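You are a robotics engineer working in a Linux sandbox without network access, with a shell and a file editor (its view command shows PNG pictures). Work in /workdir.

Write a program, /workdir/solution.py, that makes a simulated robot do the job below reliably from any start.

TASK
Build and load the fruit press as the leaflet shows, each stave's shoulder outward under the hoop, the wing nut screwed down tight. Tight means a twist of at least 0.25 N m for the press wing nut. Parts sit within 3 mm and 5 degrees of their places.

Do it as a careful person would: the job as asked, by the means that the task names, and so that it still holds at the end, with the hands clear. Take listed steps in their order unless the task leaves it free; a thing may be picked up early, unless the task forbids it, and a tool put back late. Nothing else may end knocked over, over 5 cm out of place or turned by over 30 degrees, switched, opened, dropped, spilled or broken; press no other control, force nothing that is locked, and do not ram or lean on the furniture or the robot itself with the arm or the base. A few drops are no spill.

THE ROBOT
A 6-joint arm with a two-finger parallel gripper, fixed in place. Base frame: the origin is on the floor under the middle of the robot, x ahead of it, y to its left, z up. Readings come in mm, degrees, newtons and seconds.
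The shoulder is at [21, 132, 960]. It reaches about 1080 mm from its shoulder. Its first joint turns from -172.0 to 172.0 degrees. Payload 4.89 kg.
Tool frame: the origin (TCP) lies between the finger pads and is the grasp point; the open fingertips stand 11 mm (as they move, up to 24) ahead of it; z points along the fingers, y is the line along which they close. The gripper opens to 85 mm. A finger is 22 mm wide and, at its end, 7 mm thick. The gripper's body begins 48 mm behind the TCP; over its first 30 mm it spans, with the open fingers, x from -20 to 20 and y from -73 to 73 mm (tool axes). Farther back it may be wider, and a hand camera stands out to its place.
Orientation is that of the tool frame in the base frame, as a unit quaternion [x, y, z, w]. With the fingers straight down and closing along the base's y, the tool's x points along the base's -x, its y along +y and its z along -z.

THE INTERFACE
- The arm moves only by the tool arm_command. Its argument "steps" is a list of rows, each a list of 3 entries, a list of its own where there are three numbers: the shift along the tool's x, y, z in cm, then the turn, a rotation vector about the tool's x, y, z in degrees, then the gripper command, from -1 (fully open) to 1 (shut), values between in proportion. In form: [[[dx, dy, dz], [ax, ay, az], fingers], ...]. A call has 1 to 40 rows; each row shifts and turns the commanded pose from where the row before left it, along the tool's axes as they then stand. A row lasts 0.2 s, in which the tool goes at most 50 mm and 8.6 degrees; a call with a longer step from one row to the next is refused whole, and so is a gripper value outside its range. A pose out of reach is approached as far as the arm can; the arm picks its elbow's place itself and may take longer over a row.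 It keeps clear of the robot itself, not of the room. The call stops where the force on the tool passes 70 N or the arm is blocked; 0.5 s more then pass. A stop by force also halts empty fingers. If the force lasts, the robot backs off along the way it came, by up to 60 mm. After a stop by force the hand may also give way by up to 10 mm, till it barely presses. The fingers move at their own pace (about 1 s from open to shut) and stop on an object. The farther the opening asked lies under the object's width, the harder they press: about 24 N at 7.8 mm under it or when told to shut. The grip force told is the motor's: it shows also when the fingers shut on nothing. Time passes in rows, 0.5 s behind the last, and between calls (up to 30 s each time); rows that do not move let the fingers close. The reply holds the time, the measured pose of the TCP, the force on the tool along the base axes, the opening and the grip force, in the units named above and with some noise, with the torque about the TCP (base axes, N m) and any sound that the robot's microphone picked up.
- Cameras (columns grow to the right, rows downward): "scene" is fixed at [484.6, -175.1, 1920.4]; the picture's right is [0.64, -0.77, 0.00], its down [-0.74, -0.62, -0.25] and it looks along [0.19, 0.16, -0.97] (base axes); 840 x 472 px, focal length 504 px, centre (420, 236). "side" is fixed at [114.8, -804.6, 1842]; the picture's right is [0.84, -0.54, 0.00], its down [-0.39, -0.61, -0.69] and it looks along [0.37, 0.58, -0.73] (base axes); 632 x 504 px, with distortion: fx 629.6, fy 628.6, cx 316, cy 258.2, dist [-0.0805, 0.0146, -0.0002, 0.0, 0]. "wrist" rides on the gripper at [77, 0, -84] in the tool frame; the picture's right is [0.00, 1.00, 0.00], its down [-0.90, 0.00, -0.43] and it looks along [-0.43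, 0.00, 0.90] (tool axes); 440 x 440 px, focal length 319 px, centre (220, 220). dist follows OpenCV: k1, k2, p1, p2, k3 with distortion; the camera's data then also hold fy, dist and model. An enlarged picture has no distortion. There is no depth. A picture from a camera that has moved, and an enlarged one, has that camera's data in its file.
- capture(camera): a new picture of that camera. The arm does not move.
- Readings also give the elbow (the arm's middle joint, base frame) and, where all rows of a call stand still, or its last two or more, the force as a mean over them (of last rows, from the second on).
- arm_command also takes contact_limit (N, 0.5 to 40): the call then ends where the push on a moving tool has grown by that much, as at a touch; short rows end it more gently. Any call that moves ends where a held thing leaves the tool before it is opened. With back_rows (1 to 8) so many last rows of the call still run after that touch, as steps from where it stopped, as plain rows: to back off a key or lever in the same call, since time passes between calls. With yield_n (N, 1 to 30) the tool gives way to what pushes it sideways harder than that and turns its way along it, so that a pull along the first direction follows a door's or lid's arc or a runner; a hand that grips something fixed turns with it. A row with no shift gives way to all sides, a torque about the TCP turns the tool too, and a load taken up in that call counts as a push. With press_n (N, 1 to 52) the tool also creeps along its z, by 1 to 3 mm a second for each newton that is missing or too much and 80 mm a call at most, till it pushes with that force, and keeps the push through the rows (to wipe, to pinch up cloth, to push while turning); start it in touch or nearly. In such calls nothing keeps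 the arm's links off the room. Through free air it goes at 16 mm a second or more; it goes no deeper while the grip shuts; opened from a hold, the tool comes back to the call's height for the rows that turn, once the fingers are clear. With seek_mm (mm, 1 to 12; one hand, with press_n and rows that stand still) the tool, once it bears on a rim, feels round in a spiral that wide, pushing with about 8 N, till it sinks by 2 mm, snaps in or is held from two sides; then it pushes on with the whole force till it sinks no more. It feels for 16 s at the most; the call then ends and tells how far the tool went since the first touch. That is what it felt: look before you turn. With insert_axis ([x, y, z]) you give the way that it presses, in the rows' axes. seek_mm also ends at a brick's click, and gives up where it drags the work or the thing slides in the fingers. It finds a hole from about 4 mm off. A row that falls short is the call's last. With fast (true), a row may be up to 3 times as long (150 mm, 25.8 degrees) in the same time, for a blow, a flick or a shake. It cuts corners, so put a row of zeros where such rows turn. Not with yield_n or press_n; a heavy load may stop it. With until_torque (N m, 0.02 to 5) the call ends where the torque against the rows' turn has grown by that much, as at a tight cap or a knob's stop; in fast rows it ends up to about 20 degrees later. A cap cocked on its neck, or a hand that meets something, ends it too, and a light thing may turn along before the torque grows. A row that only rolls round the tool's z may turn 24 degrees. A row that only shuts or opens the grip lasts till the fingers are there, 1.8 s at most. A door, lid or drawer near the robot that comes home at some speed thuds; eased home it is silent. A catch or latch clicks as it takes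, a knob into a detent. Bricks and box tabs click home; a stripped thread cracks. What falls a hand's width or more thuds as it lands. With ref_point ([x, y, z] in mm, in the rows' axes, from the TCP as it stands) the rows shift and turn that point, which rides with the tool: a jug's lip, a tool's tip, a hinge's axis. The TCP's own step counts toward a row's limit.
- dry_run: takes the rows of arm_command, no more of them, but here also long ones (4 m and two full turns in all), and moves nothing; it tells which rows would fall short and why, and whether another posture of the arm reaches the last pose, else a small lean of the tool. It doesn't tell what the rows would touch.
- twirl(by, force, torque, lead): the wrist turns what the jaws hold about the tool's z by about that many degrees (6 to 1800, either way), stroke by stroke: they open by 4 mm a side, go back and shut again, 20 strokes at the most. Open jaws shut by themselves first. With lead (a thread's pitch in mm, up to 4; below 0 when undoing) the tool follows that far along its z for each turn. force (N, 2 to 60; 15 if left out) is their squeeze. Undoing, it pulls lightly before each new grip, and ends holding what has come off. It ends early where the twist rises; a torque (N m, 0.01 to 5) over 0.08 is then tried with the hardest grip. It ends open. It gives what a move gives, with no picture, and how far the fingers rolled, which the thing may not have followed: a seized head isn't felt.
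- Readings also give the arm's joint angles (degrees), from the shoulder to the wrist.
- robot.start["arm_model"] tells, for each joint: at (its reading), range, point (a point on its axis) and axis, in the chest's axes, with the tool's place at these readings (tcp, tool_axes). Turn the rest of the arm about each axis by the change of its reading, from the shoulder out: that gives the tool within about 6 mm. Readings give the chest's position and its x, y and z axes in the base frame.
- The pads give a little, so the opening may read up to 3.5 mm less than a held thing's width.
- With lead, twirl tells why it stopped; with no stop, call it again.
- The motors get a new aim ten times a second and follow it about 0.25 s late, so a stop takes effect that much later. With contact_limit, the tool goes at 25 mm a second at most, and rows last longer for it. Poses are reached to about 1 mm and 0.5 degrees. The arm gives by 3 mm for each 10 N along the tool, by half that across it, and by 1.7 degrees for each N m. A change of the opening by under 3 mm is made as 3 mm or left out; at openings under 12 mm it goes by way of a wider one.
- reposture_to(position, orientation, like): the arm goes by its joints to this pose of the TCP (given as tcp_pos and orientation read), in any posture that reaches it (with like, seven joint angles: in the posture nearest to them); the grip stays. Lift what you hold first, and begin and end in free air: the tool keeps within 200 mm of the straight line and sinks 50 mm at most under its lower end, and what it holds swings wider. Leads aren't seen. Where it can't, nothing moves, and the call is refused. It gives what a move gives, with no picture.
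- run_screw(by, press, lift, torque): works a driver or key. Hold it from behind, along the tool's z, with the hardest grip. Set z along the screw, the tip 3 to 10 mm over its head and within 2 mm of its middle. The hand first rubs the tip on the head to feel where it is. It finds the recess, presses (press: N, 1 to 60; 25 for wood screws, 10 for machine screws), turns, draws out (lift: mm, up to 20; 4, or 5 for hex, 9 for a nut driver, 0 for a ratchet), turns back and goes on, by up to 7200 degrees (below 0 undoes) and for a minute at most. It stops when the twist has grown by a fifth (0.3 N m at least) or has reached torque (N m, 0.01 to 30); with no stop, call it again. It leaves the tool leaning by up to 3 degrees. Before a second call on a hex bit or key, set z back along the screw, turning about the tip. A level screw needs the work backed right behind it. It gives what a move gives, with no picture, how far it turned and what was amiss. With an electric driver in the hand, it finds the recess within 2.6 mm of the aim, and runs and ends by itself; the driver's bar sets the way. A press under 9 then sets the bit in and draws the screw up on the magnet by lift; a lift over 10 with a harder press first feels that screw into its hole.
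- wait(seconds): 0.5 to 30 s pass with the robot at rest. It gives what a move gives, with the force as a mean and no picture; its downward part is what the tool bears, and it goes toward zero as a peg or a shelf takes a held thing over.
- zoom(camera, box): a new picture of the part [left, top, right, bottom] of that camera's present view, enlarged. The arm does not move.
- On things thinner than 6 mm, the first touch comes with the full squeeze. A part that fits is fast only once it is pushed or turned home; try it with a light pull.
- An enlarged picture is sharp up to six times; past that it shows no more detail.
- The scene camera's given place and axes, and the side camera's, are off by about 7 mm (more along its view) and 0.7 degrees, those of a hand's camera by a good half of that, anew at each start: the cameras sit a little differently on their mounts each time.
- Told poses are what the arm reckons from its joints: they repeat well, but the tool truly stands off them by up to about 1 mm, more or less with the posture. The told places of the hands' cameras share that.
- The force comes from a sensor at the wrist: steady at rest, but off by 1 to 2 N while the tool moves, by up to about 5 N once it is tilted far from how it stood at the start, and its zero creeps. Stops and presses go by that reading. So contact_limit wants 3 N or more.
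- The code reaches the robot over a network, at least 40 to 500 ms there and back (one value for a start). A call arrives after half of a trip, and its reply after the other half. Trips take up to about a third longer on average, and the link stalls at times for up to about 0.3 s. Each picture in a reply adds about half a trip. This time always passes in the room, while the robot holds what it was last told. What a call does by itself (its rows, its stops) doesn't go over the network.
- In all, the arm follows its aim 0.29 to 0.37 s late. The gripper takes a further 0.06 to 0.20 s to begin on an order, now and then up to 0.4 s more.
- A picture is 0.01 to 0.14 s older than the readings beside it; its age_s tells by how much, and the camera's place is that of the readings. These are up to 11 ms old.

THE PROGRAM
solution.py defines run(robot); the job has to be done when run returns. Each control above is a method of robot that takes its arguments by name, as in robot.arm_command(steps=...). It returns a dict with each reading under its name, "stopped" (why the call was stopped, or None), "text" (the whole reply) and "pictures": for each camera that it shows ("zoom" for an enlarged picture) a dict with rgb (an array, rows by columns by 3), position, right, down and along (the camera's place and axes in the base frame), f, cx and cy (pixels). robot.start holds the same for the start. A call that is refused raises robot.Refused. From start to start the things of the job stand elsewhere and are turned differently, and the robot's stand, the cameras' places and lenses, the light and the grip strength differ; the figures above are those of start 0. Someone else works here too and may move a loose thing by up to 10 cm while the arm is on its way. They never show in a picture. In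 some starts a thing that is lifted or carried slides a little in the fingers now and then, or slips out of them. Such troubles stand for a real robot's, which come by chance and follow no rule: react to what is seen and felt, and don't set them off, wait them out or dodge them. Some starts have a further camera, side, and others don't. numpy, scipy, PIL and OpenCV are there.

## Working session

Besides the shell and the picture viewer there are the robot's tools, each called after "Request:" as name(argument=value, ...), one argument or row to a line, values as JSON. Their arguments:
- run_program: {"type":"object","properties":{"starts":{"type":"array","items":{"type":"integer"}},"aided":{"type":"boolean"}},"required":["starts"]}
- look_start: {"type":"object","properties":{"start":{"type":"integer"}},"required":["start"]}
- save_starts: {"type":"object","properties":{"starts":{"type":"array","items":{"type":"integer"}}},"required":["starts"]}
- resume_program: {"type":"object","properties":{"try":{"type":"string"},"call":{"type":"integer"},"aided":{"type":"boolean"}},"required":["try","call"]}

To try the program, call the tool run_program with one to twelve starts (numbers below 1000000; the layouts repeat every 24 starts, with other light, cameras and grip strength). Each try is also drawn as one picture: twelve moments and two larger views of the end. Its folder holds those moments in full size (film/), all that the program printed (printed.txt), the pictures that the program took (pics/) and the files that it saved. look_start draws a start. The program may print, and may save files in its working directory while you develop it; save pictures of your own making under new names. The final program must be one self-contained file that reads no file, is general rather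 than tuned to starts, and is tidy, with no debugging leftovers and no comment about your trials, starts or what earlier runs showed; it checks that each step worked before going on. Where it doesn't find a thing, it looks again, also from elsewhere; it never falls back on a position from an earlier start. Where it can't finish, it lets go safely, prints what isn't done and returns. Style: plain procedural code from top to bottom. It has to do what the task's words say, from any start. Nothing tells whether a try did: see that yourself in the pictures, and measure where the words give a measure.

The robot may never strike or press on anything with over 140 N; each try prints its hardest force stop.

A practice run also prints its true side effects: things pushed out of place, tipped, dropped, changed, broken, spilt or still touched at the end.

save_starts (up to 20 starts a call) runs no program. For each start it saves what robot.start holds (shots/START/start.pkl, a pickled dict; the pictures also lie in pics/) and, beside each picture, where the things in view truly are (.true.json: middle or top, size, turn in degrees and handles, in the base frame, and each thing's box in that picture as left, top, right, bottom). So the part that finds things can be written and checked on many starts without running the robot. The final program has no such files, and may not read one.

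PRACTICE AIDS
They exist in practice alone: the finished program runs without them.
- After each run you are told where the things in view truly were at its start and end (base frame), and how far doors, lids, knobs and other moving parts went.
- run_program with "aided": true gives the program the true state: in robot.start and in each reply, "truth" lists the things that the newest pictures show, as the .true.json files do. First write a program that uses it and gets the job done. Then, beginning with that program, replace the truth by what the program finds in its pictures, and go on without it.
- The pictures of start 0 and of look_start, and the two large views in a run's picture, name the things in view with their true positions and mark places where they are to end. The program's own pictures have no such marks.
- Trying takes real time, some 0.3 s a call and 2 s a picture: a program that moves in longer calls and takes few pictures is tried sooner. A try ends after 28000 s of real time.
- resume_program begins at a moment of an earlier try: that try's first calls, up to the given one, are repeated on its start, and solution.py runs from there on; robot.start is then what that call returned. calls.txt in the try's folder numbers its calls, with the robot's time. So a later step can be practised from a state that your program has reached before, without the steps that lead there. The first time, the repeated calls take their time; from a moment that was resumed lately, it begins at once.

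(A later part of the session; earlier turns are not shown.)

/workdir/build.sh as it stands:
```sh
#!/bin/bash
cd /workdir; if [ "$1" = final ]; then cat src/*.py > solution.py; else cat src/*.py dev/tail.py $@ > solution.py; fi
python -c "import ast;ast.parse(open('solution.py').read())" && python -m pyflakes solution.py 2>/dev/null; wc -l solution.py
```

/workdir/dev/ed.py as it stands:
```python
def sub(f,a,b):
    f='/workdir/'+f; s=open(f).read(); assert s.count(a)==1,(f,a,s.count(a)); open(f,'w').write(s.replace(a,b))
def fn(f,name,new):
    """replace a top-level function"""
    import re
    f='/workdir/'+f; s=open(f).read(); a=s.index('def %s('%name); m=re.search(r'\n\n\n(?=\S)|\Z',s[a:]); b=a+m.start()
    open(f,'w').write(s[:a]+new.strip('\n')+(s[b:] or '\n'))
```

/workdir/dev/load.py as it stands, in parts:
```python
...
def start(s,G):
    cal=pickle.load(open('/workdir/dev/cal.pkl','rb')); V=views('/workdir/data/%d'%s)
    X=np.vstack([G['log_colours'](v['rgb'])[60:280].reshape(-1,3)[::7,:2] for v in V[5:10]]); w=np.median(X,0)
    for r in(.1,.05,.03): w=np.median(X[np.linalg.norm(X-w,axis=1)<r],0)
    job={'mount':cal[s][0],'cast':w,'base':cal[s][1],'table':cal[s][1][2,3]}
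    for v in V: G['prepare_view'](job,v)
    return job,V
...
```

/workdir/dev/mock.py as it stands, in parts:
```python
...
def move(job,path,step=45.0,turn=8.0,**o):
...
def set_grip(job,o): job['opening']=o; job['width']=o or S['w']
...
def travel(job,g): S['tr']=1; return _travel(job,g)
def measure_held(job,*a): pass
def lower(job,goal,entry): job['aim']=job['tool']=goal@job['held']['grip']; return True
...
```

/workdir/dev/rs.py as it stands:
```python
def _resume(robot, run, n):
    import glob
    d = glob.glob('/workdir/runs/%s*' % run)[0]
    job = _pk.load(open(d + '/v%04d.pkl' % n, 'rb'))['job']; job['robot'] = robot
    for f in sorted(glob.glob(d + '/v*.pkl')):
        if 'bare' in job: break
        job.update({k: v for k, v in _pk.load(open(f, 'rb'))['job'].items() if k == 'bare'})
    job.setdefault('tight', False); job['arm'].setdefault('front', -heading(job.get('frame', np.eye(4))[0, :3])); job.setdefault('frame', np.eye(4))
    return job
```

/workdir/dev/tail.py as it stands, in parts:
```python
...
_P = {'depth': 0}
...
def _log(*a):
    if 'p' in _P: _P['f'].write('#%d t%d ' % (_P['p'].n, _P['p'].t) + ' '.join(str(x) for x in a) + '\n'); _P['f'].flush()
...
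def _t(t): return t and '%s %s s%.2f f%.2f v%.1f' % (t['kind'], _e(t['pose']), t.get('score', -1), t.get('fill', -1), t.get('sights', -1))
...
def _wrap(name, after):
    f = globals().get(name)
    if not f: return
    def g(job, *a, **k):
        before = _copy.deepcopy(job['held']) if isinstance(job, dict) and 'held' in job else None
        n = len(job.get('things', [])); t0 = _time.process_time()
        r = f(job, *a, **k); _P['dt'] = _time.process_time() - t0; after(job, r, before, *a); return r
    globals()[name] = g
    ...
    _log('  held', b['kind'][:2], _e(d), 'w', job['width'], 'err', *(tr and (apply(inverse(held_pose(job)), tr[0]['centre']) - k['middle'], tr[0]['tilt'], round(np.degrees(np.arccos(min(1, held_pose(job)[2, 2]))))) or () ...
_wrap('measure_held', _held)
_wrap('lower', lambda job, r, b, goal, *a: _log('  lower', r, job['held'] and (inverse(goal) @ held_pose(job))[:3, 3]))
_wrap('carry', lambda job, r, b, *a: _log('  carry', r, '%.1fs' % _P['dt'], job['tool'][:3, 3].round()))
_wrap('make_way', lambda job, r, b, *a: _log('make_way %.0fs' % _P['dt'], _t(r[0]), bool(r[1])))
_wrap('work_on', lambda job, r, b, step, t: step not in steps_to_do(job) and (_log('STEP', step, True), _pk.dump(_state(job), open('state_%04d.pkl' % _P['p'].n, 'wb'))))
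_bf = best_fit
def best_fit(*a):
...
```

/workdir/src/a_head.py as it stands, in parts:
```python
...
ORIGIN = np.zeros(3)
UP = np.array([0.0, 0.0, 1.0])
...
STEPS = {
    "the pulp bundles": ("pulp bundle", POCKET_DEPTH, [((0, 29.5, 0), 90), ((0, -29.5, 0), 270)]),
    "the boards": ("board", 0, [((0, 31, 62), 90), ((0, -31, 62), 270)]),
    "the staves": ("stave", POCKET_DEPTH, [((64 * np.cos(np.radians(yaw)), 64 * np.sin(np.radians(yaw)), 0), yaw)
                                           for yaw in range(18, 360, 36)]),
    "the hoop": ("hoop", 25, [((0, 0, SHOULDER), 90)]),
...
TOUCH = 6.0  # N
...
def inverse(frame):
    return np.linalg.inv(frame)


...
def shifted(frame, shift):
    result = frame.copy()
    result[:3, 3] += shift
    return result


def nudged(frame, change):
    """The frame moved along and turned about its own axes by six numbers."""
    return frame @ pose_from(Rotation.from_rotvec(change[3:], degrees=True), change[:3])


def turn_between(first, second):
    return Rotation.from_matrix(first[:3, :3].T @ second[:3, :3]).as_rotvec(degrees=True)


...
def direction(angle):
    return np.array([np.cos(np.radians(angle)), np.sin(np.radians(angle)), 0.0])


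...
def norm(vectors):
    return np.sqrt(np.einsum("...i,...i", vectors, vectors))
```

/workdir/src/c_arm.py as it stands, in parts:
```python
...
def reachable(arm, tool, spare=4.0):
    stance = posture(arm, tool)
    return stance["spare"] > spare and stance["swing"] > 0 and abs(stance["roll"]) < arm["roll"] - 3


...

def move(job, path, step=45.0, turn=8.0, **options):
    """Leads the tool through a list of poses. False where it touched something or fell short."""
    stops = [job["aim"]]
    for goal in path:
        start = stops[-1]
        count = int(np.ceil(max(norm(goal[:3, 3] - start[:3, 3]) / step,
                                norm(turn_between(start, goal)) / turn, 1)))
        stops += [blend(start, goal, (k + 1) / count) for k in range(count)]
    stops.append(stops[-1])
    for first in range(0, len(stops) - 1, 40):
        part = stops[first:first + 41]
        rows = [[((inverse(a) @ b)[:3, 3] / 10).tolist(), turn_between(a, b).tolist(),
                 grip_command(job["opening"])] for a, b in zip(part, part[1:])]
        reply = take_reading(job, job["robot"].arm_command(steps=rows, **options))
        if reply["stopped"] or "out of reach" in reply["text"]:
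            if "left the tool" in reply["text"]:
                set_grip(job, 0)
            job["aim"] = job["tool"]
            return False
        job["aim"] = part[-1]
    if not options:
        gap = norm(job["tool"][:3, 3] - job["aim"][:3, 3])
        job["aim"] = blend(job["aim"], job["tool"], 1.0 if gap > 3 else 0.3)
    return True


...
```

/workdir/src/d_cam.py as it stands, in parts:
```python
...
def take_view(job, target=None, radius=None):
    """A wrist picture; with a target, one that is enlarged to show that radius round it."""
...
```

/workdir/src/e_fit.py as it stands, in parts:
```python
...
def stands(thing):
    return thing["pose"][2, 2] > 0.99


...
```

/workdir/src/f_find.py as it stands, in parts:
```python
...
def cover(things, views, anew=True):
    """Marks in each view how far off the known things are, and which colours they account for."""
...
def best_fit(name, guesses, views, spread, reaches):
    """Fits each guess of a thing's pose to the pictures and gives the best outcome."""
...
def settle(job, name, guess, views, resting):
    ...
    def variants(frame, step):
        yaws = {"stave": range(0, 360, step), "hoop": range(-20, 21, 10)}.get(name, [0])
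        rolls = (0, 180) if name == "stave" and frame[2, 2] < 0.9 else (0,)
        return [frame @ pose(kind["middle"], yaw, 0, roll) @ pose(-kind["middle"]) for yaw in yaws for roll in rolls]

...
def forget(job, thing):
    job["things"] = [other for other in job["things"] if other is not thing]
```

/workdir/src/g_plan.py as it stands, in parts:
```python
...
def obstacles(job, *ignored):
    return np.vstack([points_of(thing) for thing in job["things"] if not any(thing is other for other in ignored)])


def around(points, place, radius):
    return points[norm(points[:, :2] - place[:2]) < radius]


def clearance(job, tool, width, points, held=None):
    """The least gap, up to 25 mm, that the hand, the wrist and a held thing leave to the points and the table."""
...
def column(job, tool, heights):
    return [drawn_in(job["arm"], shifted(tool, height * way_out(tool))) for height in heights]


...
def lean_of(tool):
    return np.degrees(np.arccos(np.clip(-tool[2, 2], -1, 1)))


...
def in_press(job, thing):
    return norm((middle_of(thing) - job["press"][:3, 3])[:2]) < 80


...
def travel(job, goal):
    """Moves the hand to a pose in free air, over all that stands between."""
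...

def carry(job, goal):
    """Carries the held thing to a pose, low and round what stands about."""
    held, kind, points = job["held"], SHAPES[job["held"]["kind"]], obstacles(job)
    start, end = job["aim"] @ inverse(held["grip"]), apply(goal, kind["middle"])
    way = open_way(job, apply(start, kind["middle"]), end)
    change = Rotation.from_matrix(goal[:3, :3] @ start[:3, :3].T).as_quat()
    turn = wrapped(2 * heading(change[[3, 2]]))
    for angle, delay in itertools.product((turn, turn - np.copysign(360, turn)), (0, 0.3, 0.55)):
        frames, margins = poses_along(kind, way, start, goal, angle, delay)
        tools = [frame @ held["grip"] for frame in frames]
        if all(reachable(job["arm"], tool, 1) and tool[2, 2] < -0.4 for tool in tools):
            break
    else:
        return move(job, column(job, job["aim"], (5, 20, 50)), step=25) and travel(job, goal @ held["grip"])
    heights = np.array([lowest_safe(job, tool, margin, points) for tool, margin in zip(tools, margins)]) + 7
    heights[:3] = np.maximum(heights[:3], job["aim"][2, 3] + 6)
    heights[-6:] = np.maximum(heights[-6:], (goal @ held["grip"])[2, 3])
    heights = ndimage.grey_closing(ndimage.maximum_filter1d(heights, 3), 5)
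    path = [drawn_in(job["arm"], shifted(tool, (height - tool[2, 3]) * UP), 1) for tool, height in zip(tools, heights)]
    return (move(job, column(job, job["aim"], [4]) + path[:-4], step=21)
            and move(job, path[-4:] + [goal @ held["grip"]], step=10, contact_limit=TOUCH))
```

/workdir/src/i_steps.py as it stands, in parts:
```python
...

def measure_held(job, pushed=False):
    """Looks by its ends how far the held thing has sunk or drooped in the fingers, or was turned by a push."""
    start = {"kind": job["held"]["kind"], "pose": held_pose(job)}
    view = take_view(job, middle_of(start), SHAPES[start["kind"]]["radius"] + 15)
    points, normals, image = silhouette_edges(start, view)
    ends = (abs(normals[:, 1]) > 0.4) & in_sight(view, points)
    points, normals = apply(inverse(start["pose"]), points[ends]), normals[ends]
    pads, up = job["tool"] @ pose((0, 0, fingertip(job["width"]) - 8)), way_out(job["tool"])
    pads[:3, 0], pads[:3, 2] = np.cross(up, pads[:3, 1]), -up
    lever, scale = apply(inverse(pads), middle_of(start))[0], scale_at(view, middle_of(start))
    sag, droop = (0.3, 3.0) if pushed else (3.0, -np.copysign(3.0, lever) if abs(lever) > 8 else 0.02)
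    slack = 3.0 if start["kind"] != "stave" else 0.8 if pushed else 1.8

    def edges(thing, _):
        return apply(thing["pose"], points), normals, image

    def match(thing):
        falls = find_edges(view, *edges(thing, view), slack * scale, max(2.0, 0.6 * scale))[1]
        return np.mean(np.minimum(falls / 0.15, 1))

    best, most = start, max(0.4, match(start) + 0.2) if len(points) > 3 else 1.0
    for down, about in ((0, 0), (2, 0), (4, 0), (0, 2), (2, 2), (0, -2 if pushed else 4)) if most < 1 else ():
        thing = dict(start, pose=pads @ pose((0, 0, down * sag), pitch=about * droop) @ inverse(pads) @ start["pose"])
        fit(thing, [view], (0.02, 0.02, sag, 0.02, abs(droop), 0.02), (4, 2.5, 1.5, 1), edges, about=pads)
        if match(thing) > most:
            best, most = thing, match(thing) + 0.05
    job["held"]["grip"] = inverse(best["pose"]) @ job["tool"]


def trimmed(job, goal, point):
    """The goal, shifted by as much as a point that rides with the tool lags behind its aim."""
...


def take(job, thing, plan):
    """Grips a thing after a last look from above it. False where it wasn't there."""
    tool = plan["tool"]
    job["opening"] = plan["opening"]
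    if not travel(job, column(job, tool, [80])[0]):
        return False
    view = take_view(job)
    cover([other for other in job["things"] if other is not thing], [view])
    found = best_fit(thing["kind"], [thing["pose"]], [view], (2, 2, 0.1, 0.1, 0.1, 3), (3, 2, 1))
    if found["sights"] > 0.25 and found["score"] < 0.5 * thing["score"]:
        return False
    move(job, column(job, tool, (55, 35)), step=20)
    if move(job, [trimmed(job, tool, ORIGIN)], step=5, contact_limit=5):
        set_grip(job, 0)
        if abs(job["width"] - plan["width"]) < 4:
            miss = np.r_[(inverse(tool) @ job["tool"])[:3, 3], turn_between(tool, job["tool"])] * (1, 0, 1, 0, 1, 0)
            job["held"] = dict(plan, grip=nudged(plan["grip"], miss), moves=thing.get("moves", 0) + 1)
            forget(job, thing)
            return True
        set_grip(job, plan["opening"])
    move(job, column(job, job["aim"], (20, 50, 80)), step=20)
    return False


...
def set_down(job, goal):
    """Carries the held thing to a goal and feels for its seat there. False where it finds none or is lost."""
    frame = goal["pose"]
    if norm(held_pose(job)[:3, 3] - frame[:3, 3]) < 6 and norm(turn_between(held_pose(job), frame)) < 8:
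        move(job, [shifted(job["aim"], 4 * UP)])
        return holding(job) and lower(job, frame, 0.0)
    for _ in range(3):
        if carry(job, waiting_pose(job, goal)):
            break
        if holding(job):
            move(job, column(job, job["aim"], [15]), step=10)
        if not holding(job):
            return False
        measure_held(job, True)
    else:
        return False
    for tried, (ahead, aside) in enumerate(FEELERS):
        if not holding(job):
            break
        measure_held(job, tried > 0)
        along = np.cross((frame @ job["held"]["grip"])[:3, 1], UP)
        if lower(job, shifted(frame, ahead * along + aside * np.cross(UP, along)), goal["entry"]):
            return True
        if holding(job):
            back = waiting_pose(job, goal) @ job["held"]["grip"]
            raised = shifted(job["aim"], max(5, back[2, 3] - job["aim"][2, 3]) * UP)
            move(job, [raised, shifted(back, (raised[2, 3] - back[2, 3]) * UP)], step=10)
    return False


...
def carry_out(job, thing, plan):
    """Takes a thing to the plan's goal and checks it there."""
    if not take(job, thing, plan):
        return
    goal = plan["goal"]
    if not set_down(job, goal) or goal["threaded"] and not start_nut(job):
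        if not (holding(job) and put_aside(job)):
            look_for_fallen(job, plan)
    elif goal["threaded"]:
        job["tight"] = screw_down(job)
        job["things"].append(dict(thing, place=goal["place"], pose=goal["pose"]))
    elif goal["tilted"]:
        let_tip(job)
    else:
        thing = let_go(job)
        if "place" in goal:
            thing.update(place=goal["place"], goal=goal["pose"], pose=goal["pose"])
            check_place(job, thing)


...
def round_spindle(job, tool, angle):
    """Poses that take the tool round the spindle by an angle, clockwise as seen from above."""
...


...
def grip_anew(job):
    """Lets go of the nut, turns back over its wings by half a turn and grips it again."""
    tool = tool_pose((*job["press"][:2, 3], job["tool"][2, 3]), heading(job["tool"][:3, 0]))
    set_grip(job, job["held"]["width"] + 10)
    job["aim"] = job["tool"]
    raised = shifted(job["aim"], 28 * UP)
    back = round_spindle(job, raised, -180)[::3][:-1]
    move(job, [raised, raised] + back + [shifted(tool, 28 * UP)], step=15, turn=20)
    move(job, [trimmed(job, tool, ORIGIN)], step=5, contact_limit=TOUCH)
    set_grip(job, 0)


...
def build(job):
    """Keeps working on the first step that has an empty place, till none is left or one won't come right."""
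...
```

```bash
cd /workdir && python - <<'EOF'
import sys; sys.path.insert(0,'dev')
from ed import *
I='src/i_steps.py'
sub(I,'''def measure_held(job, pushed=False):
    """Looks by its ends how far the held thing has sunk or drooped in the fingers, or was turned by a push."""
''','''def borne_out(job, thing, view, least=0.45):
    """False where a picture shows the place that a thing should be in, but not the thing."""
    cover([other for other in job["things"] if other is not thing], [view])
    found = best_fit(thing["kind"], [thing["pose"]], [view], (2, 2, 1, 1, 1, 3), (3, 2, 1))
    return found["sights"] < 0.25 or found["score"] > least


def measure_held(job, pushed=False):
    """Looks by its ends how far the held thing has sunk, drooped or been pushed round. False where nothing fits."""
''')
sub(I,'''    job["held"]["grip"] = inverse(best["pose"]) @ job["tool"]
''','''    job["held"]["grip"] = inverse(best["pose"]) @ job["tool"]
    return borne_out(job, best, view)
''')
fn(I,'take','''
def take(job, thing, plan):
    """Grips a thing, with a look before and after. False where it wasn't there, or isn't in the fingers as planned."""
    tool = plan["tool"]
    job["opening"] = plan["opening"]
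    if not (travel(job, column(job, tool, [80])[0]) and borne_out(job, thing, take_view(job), thing["score"] / 2)):
        return False
    move(job, column(job, tool, (55, 35)), step=20)
    if move(job, [trimmed(job, tool, ORIGIN)], step=5, contact_limit=5):
        set_grip(job, 0)
        miss = np.r_[(inverse(tool) @ job["tool"])[:3, 3], turn_between(tool, job["tool"])] * (1, 0, 1, 0, 1, 0)
        grip = nudged(plan["grip"], miss)
        if abs(job["width"] - plan["width"]) < 4:
            thing["pose"] = job["tool"] @ inverse(grip)
            if thing.get("doubted") or borne_out(job, thing, take_view(job)):
                job["held"] = dict(plan, grip=grip, moves=thing.get("moves", 0) + 1)
                forget(job, thing)
                return True
            thing["doubted"] = True
        set_grip(job, plan["opening"])
    move(job, column(job, job["aim"], (20, 50, 80)), step=20)
    return False
''')
sub(I,'''        measure_held(job, tried > 0)
        along''','''        sure = measure_held(job, tried > 0) or job["held"]["moves"] > 3
        if "place" in goal and not sure or goal["threaded"] and lean_of(frame @ job["held"]["grip"]) > 3:
            break
        along''')
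sub(I,'''    goal = plan["goal"]
    if not set_down''','''    if not in_press(job, thing) and not (thing["kind"] == "stave" and stands(thing)):
        slide_out(job)
    goal = plan["goal"]
    if not set_down''')
sub(I,'''    back = round_spindle(job, raised, -180)[::3][:-1]
    move(job, [raised, raised] + back + [shifted(tool, 28 * UP)], step=15, turn=20)
''','''    move(job, [raised, raised, round_spindle(job, raised, -90)[-1], shifted(tool, 28 * UP)], step=15)
''')
sub('src/c_arm.py','def move(job, path, step=45.0, turn=8.0, **options):','def move(job, path, step=45.0, **options):')
sub('src/c_arm.py','''        count = int(np.ceil(max(norm(goal[:3, 3] - start[:3, 3]) / step,
                                norm(turn_between(start, goal)) / turn, 1)))
''','''        count = int(np.ceil(max(norm(goal[:3, 3] - start[:3, 3]) / step, norm(turn_between(start, goal)) / 8, 1)))
''')
sub('src/f_find.py','''{"stave": range(0, 360, step), "hoop": range(-20, 21, 10)}.get(name, [0])''','''{"stave": range(0, 360, step), "hoop": range(-20, 21, 10), "wing nut": range(-40, 41, 20)}.get(name, [0])''')
sub('src/g_plan.py','''def carry(job, goal):''','''def slide_out(job):
    """Slides the held thing out from under or beside whatever would catch it as it is lifted."""
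    tool, points = job["aim"], around(obstacles(job), job["aim"][:3, 3], 300)

    def gap(shifts):
        return min(clearance(job, shifted(tool, shift), job["width"], points, job["held"]) for shift in shifts)

    def gap_above(shift):
        return gap(shift + height * UP for height in (6, 14, 24, 36))

    least = min(2.0, gap([ORIGIN]) - 0.5)
    for length in (12, 24, 40) if gap_above(ORIGIN) < 2 else ():
        shifts = [length * direction(angle) + UP for angle in range(0, 360, 20)]
        shifts = [shift for shift in shifts if reachable(job["arm"], shifted(tool, shift))
                  and gap(share * shift for share in (0.25, 0.5, 0.75, 1)) > least]
        if shifts and gap_above(best := max(shifts, key=gap_above)) > 4:
            move(job, [shifted(tool, best)], step=4, contact_limit=TOUCH)
            break


def carry(job, goal):''')
sub('dev/tail.py',"_wrap('measure_held', _held)","""_wrap('measure_held', _held)
_wrap('borne_out', lambda job, r, b, t, *a: _log('  borne', r, _t(_P['fits'][-1])[:2], '%.2f f%.2f v%.2f' % tuple(_P['fits'][-1][k] for k in ('score', 'fill', 'sights')), 'held' if job['held'] else 'grip' if job['opening'] == 0 else 'pre'))
_so = slide_out
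def slide_out(job):
    a = job['aim']; _so(job)
    if a is not job['aim']: _log('  SLIDE_OUT', (job['aim'] - a)[:3, 3])""")
sub('lf',"CHECK False|","CHECK False|borne False|")
EOF
grep -n "turn=" src/*.py dev/x_*.py | head; awk 'length>120' src/*.py; ./build.sh; cd dev; python mock.py 30 31
```

```text
dev/x_drop.py:3:def move(job, path, step=45.0, turn=8.0, **o):
1982 solution.py
30 [] 278s rows 10789 {'look': 25.0, 'go': 25.0, 'down': 7.8, 'leave': 0.4} [] 
    pu(118/200 r40 g2)(82/178 r37 g2) pu(81/178 r47 g2)(82/178 r37 g2) pu(81/178 r47 g2)(82/178 r37 g2) pu(81/178 r47 g2) pu(74/83 r41 g2)(64/97 r54 g2) pu(74/80 r28 g2)(75/80 r28 g2) pu(74/80 r28 g2)(75/80 r28 g2) pu(74/80 r28 g2) bo(114/200 r44 g2)(91/200 r46 g2) bo(119/187 r40 g2)(84/187 r34 g2) bo(119/187 r40 g2)(84/187 r34 g2) bo(119/187 r40 g2) bo(108/200 r49 g2)(81/200 r48 g2) bo(129/200 r51 g2)(81/200 r48 g2) bo(129/200 r51 g2)(81/200 r48 g2) bo(129/200 r51 g2) wi*ASIDE*(11/12 r15 g10) st(65/70 r30 g13)(12/76 r36 g18) st(72/77 r29 g17)(42/75 r43 g18) st(61/69 r33 g16)(7/75 r40 g16) st(42/70 r20 g17)(43/76 r25 g18) st(7/69 r35 g17)(7/75 r45 g15) st(27/70 r33 g17)(23/76 r34 g15) st(24/70 r34 g15)(23/76 r34 g15) st(24/70 r34 g15) st(7/70 r28 g17)(11/76 r28 g18) st(7/70 r28 g17)(11/76 r28 g18) st(7/70 r28 g17) st(42/70 r25 g17)(39/76 r24 g18) st(45/70 r24 g17)(39/76 r24 g18) st(45/70 r24 g17) st(49/72 r36 g17)(40/76 r28 g18) st(44/70 r29 g17)(40/76 r28 g18) st(44/70 r29 g17) st(45/70 r30 g17)(46/76 r31 g18) st(59/70 r29 g17)(40/76 r33 g18) st(59/70 r29 g17)(40/76 r33 g18) st(59/70 r29 g17) st(44/72 r43 g17)(12/75 r37 g18) st(7/69 r50 g17)(7/75 r44 g18) st(7/69 r44 g17)(7/75 r44 g18) st(7/69 r44 g17) st(28/69 r49 g17)(59/75 r26 g18) st(60/69 r24 g17)(59/75 r26 g18) st(60/69 r24 g17) st(7/69 r39 g17)(13/75 r39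 g18) st(20/69 r39 g17)(13/75 r39 g18) st(20/69 r39 g17)(13/75 r39 g18) st(20/69 r39 g17) st(7/69 r49 g17)(43/75 r35 g17) st(60/69 r28 g17)(54/75 r31 g18) st(60/69 r28 g17)(54/75 r31 g18) st(60/69 r28 g17) st(7/69 r48 g17)(43/75 r35 g17) st(43/69 r33 g17)(43/75 r35 g17) st(43/69 r33 g17)(43/75 r35 g17) st(43/69 r33 g17) ho(119/200 r38 g12)(162/200 r40 g14) ho(152/200 r33 g12)(145/200 r34 g14) ho(161/200 r37 g12)(159/200 r36 g14) ho(161/200 r37 g12) bl(136/166 r28 g2)(12/168 r53 g2) bl(132/166 r31 g2)(95/168 r33 g2) bl(137/170 r34 g2)(106/170 r33 g2) bl(137/170 r34 g2)(106/170 r33 g2) bl(137/170 r34 g2) bl(131/200 r42 g2)(78/200 r39 g2) bl(84/200 r49 g2)(73/200 r46 g2) bl(84/200 r49 g2)(73/200 r46 g2) bl(84/200 r49 g2) bl(48/167 r38 g3)(50/166 r33 g3) bl(84/167 r34 g3)(50/166 r33 g3) bl(84/167 r34 g3)(50/166 r33 g3) bl(84/167 r34 g3) bl(29/170 r42 g3)(79/200 r40 g3) bl(126/200 r42 g3)(88/200 r39 g3) bl(126/200 r42 g3) wi(160/200 r36 g12)(138/200 r36 g14) wi(160/200 r36 g12)(138/200 r36 g14) wi(160/200 r36 g12)
31 [] 273s rows 10958 {'look': 24.5, 'go': 25.0, 'down': 1.2, 'leave': 0.4} [] 
    pu(80/134 r39 g2)(40/107 r31 g2) pu(81/178 r49 g2)(72/178 r35 g2) pu(81/178 r47 g2)(72/178 r35 g2) pu(81/178 r47 g2)(72/178 r35 g2) pu(81/178 r47 g2) pu(62/107 r32 g2)(40/107 r31 g2) pu(61/107 r32 g2)(40/107 r31 g2) pu(61/107 r32 g2) bo(85/187 r49 g2)(85/200 r43 g2) bo(116/187 r42 g2)(69/187 r34 g2) bo(116/187 r42 g2)(69/187 r34 g2) bo(116/187 r42 g2) bo(51/187 r56 g2)(46/187 r45 g2) bo(70/187 r53 g2)(46/187 r45 g2) bo(70/187 r53 g2)(46/187 r45 g2) bo(70/187 r53 g2) st(69/70 r17 g2)(39/76 r24 g18) st(65/70 r17 g12)(46/77 r27 g15) st(70/72 r29 g12)(26/76 r18 g18) st(66/70 r17 g17)(40/76 r20 g17) st(7/69 r36 g17)(27/75 r31 g18) st(40/70 r23 g16)(40/76 r23 g16) st(40/70 r23 g16) st(23/70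 r33 g17)(40/76 r20 g17) st(51/70 r19 g17)(40/76 r20 g17) st(51/70 r19 g17)(40/76 r20 g17) st(51/70 r19 g17) st(34/70 r21 g17)(15/76 r19 g18) st(50/70 r19 g17)(15/76 r19 g18) st(50/70 r19 g17)(15/76 r19 g18) st(50/70 r19 g17) st(7/70 r25 g17)(12/75 r24 g14) st(22/70 r23 g17)(12/75 r24 g14) st(22/70 r23 g17) st(40/70 r28 g17)(39/76 r28 g18) st(40/70 r28 g17)(39/76 r28 g18) st(40/70 r28 g17) st(69/69 r49 g17 TRAVEL)(119/119 r50 g19 TRAVEL) st(69/69 r50 g17 TRAVEL)(119/119 r50 g19 TRAVEL) st(69/69 r50 g17 TRAVEL)(119/119 r50 g19 TRAVEL) st(69/69 r50 g17 TRAVEL) st(210/210 r43 g17 TRAVEL)(120/120 r45 g19 TRAVEL) st(70/70 r45 g17 TRAVEL)(120/120 r45 g19 TRAVEL) st(70/70 r45 g17 TRAVEL)(120/120 r45 g19 TRAVEL) st(70/70 r45 g17 TRAVEL) st(38/69 r47 g17)(11/75 r49 g18) st(7/69 r49 g15)(11/75 r49 g18) st(7/69 r49 g15)(11/75 r49 g18) st(7/69 r49 g15) st(7/69 r45 g17)(7/75 r44 g18) st(7/69 r44 g17)(7/75 r44 g18) st(7/69 r44 g17) st*ASIDE*(7/12 r22 g25) st(7/69 r43 g17)(12/75 r39 g18) st(7/69 r39 g17)(12/75 r39 g18) st(7/69 r39 g17) ho(166/200 r34 g12)(15/200 r48 g14) ho(7/200 r65 g12)(12/200 r63 g14) ho(7/200 r65 g12)(12/200 r63 g14) ho(7/200 r65 g12) bl(133/200 r44 g2)(133/200 r35 g2) bl(128/176 r38 g2)(94/172 r33 g2) bl(128/176 r38 g2)(94/172 r33 g2) bl(128/176 r38 g2) bl(113/200 r46 g2)(144/200 r37 g2) bl(150/200 r39 g2)(133/200 r36 g2) bl(150/200 r39 g2)(133/200 r36 g2) bl(150/200 r39 g2) bl(17/170 r45 g3)(96/170 r27 g3) bl(131/170 r28 g3)(96/170 r27 g3) bl(131/170 r28 g3)(96/170 r27 g3) bl(131/170 r28 g3) bl(7/200 r55 g3)(144/200 r34 g3) bl(161/200 r36 g3)(144/200 r34 g3) bl(161/200 r36 g3)(144/200 r34 g3) bl(161/200 r36 g3) wi(161/200 r28 g12)(160/200 r60 g14) wi(145/200 r36 g12)(121/200 r36 g14) wi(145/200 r36 g12)(121/200 r36 g14) wi(145/200 r36 g12)
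```

```bash
cd /workdir && sed -i 's/^def measure_held(job,\*a): pass/def measure_held(job,*a): return True/' dev/mock.py && cat dev/x_drop.py && cd dev && python mock.py 30 | cut -c1-700; cd ..; cat > dev/x_res.py <<'EOF'
RUN = ('046_start56', 416); UNTIL = 9
exec(open('/workdir/dev/rs.py').read())
def _test(robot):
    job = _resume(robot, *RUN)
    for s in list(STEPS)[UNTIL:]: del STEPS[s]
    build(job)
EOF
./build.sh dev/x_res.py; sed -n 414,418p runs/046_start56/calls.txt | cut -c1-150
```

```text
_R = np.random.default_rng(int(_time.time())); _D = {'p': {'stave': 0.35, 'pulp bundle': 0.0, 'board': 0.4, 'block': 0.4, 'hoop': 0.6, 'wing nut': 0.6}}
_move0 = move
def move(job, path, step=45.0, turn=8.0, **o):
    h = job['held']
    if h and step == 21 and not o and not h.get('rolled'):
        h['rolled'] = 1
        if h['moves'] == 1 and not _D.get(h['kind'] + 'last') and _R.random() < _D['p'][h['kind']] and len(path) > 5:
            _D[h['kind'] + 'last'] = 1
            k = int(_R.integers(3, min(len(path), 24)))
            if not _move0(job, path[:k], step): return False
            job['opening'] = min(85, job['width'] + 14)
            _move0(job, path[k:k + 2] or path[-1:], step)
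            set_grip(job, job['opening']); set_grip(job, 0); job['aim'] = job['tool']
            _log('!! INJECT', h['kind'], job['tool'][:3, 3].round(), 'foot', round(held_pose(job)[2, 3] - job['table']), 'r', round(norm((job['tool'] - job['press'])[:2, 3])), 'w', job['width'])
            return False
        _D[h['kind'] + 'last'] = 0
    return _move0(job, path, step, turn, **o)
30 [] 52s rows 2549 {'look': 25.0, 'go': 25.0, 'down': 7.8, 'leave': 0.4} [] 
    pu(118/200 r40 g2) pu(74/83 r41 g2) bo(114/200 r44 g2) bo(74/187 r56 g2) wi*ASIDE*(11/12 r15 g10) st(65/70 r30 g13) st(41/117 r37 g17) st(7/70 r28 g16) st(26/69 r23 g17) st(45/69 r32 g17) st(47/70 r24 g17) st(44/69 r40 g17) st(7/69 r39 g17) st(7/70 r37 g17) st(7/69 r48 g17) ho(119/200 r38 g12) bl(136/166 r28 g2) bl(157/200 r35 g2) bl(86/167 r33 g3) bl(80/200 r47 g3) wi(160/200 r36 g12)
1988 solution.py
414 1101.3 s zoom
415 1109.9 s arm_command
416 1110.2 s capture
417 1114.9 s arm_command
418 1115.2 s capture
```

```bash
cd /workdir; sed -i 's/def move(job, path, step=45.0, turn=8.0, \*\*o):/def move(job, path, step=45.0, **o):/; s/return _move0(job, path, step, turn, \*\*o)/return _move0(job, path, step, **o)/' dev/x_drop.py; cat dev/x_res.py; tail -8 solution.py; awk 'length>120' src/*.py; ls runs | tail -3
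```

```text
RUN = ('046_start56', 416); UNTIL = 9
exec(open('/workdir/dev/rs.py').read())
def _test(robot):
    job = _resume(robot, *RUN)
    for s in list(STEPS)[UNTIL:]: del STEPS[s]
    build(job)
    try: (globals().get('_test') or _run)(_P['p'])
    finally: _log('END cpu %.0f' % _time.process_time())
RUN = ('046_start56', 416); UNTIL = 9
exec(open('/workdir/dev/rs.py').read())
def _test(robot):
    job = _resume(robot, *RUN)
    for s in list(STEPS)[UNTIL:]: del STEPS[s]
    build(job)
046_start60
046_start61
046_start63
```

Request:
resume_program(
  try="046_start56",
  call=416,
  aided=true,
)

```text
start 56: the program ran to its end; ended at 1432 s after 96 calls; force stops 0; side effects: none; picture: runs/047_start56/film.png
truly, at the start (base frame, mm): oak stave middle [606.0, 322.0, 792.0], turned 74.0 degrees; oak stave middle [591.0, 142.0, 792.0], turned 156.0 degrees; oak stave middle [838.0, 28.0, 792.0], turned 179.0 degrees; oak stave middle [609.0, 59.0, 792.0], turned -22.0 degrees; oak stave middle [951.0, -82.0, 792.0], turned 116.0 degrees; oak stave middle [1013.0, 248.0, 792.0], turned 17.0 degrees; oak stave middle [608.0, 259.0, 792.0], turned 78.0 degrees; oak stave middle [739.0, 37.0, 792.0], turned -12.0 degrees; oak stave middle [861.0, 368.0, 792.0], turned -151.0 degrees; oak stave middle [777.0, -254.0, 792.0], turned 33.0 degrees; pulp bundle middle [926.0, 17.0, 771.0], turned 173.0 degrees; half-moon board middle [945.0, 184.0, 747.0], turned 3.0 degrees; pulp bundle middle [699.0, 94.0, 771.0], turned -93.0 degrees; half-moon board middle [678.0, 356.0, 747.0], turned 163.0 degrees; press block middle [914.0, -146.0, 751.0], turned 166.0 degrees; press block middle [663.0, -360.0, 751.0], turned -32.0 degrees
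truly, at the end (base frame, mm): oak stave middle [798.0, -152.0, 834.0], turned -54.0 degrees; oak stave middle [699.0, -120.0, 834.0], turned -162.0 degrees; oak stave middle [722.0, -48.0, 835.0], turned 126.0 degrees; oak stave middle [699.0, -81.0, 834.0], turned 162.0 degrees; oak stave middle [821.0, -80.0, 835.0], turned 18.0 degrees; oak stave middle [760.0, -164.0, 834.0], turned -91.0 degrees; oak stave middle [821.0, -120.0, 834.0], turned -18.0 degrees; oak stave middle [760.0, -36.0, 834.0], turned 90.0 degrees; oak stave middle [723.0, -152.0, 835.0], turned -126.0 degrees; oak stave middle [798.0, -48.0, 834.0], turned 54.0 degrees; pulp bundle middle [760.0, -71.0, 813.0], turned 90.0 degrees; half-moon board middle [759.0, -69.0, 851.0], turned 90.0 degrees; pulp bundle middle [760.0, -129.0, 813.0], turned -90.0 degrees; half-moon board middle [760.0, -131.0, 851.0], turned -90.0 degrees; press block middle [760.0, -79.0, 891.0], turned 180.0 degrees; press block middle [739.0, -100.0, 869.0], turned -90.0 degrees
```

```bash
cd /workdir && ./lg 047_start56 '' 200
```

```text
#8 inspect 1s [661. -230.] [2, 4, 6, 8] wi88 
#10 borne True wi 0.91 pre
#14 borne True wi 0.83 grip
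#14 TAKE True wing nut [667.8 -225.9 739.3][-136.8 -0.1 0.2] s0.89 grip [0. 0. 34.1][-0. 0. 180.] w36 o58 c2.7 -> 0 w 36.0
#15 SLIDE_OUT [-6. -10.4 1.]
#17 carry True 0.6s [760. -102. 964.]
#18 borne True wi 0.85 held
#18 held wi [0. -0. -0.][0. 0. -0.] w 36.0 err 
#20 lower True [-0.7 -0.2 -1.4]
[944.8 0.07]#23 start_nut True
[944.4 0.06][943.5 0.07][942.4 0.05][941.0 0.05][940.5 0.07][939.1 0.09][937.7 0.06][936.5 0.04][935.0 0.05][934.2 0.04][933.0 -0.11]#94 tighten True 932.9 0.41
#96 screw_down True
#96 STEP the wing nut True
#96 END cpu 4
```

```bash
cd /workdir && ./build.sh
```

```text
1982 solution.py
```

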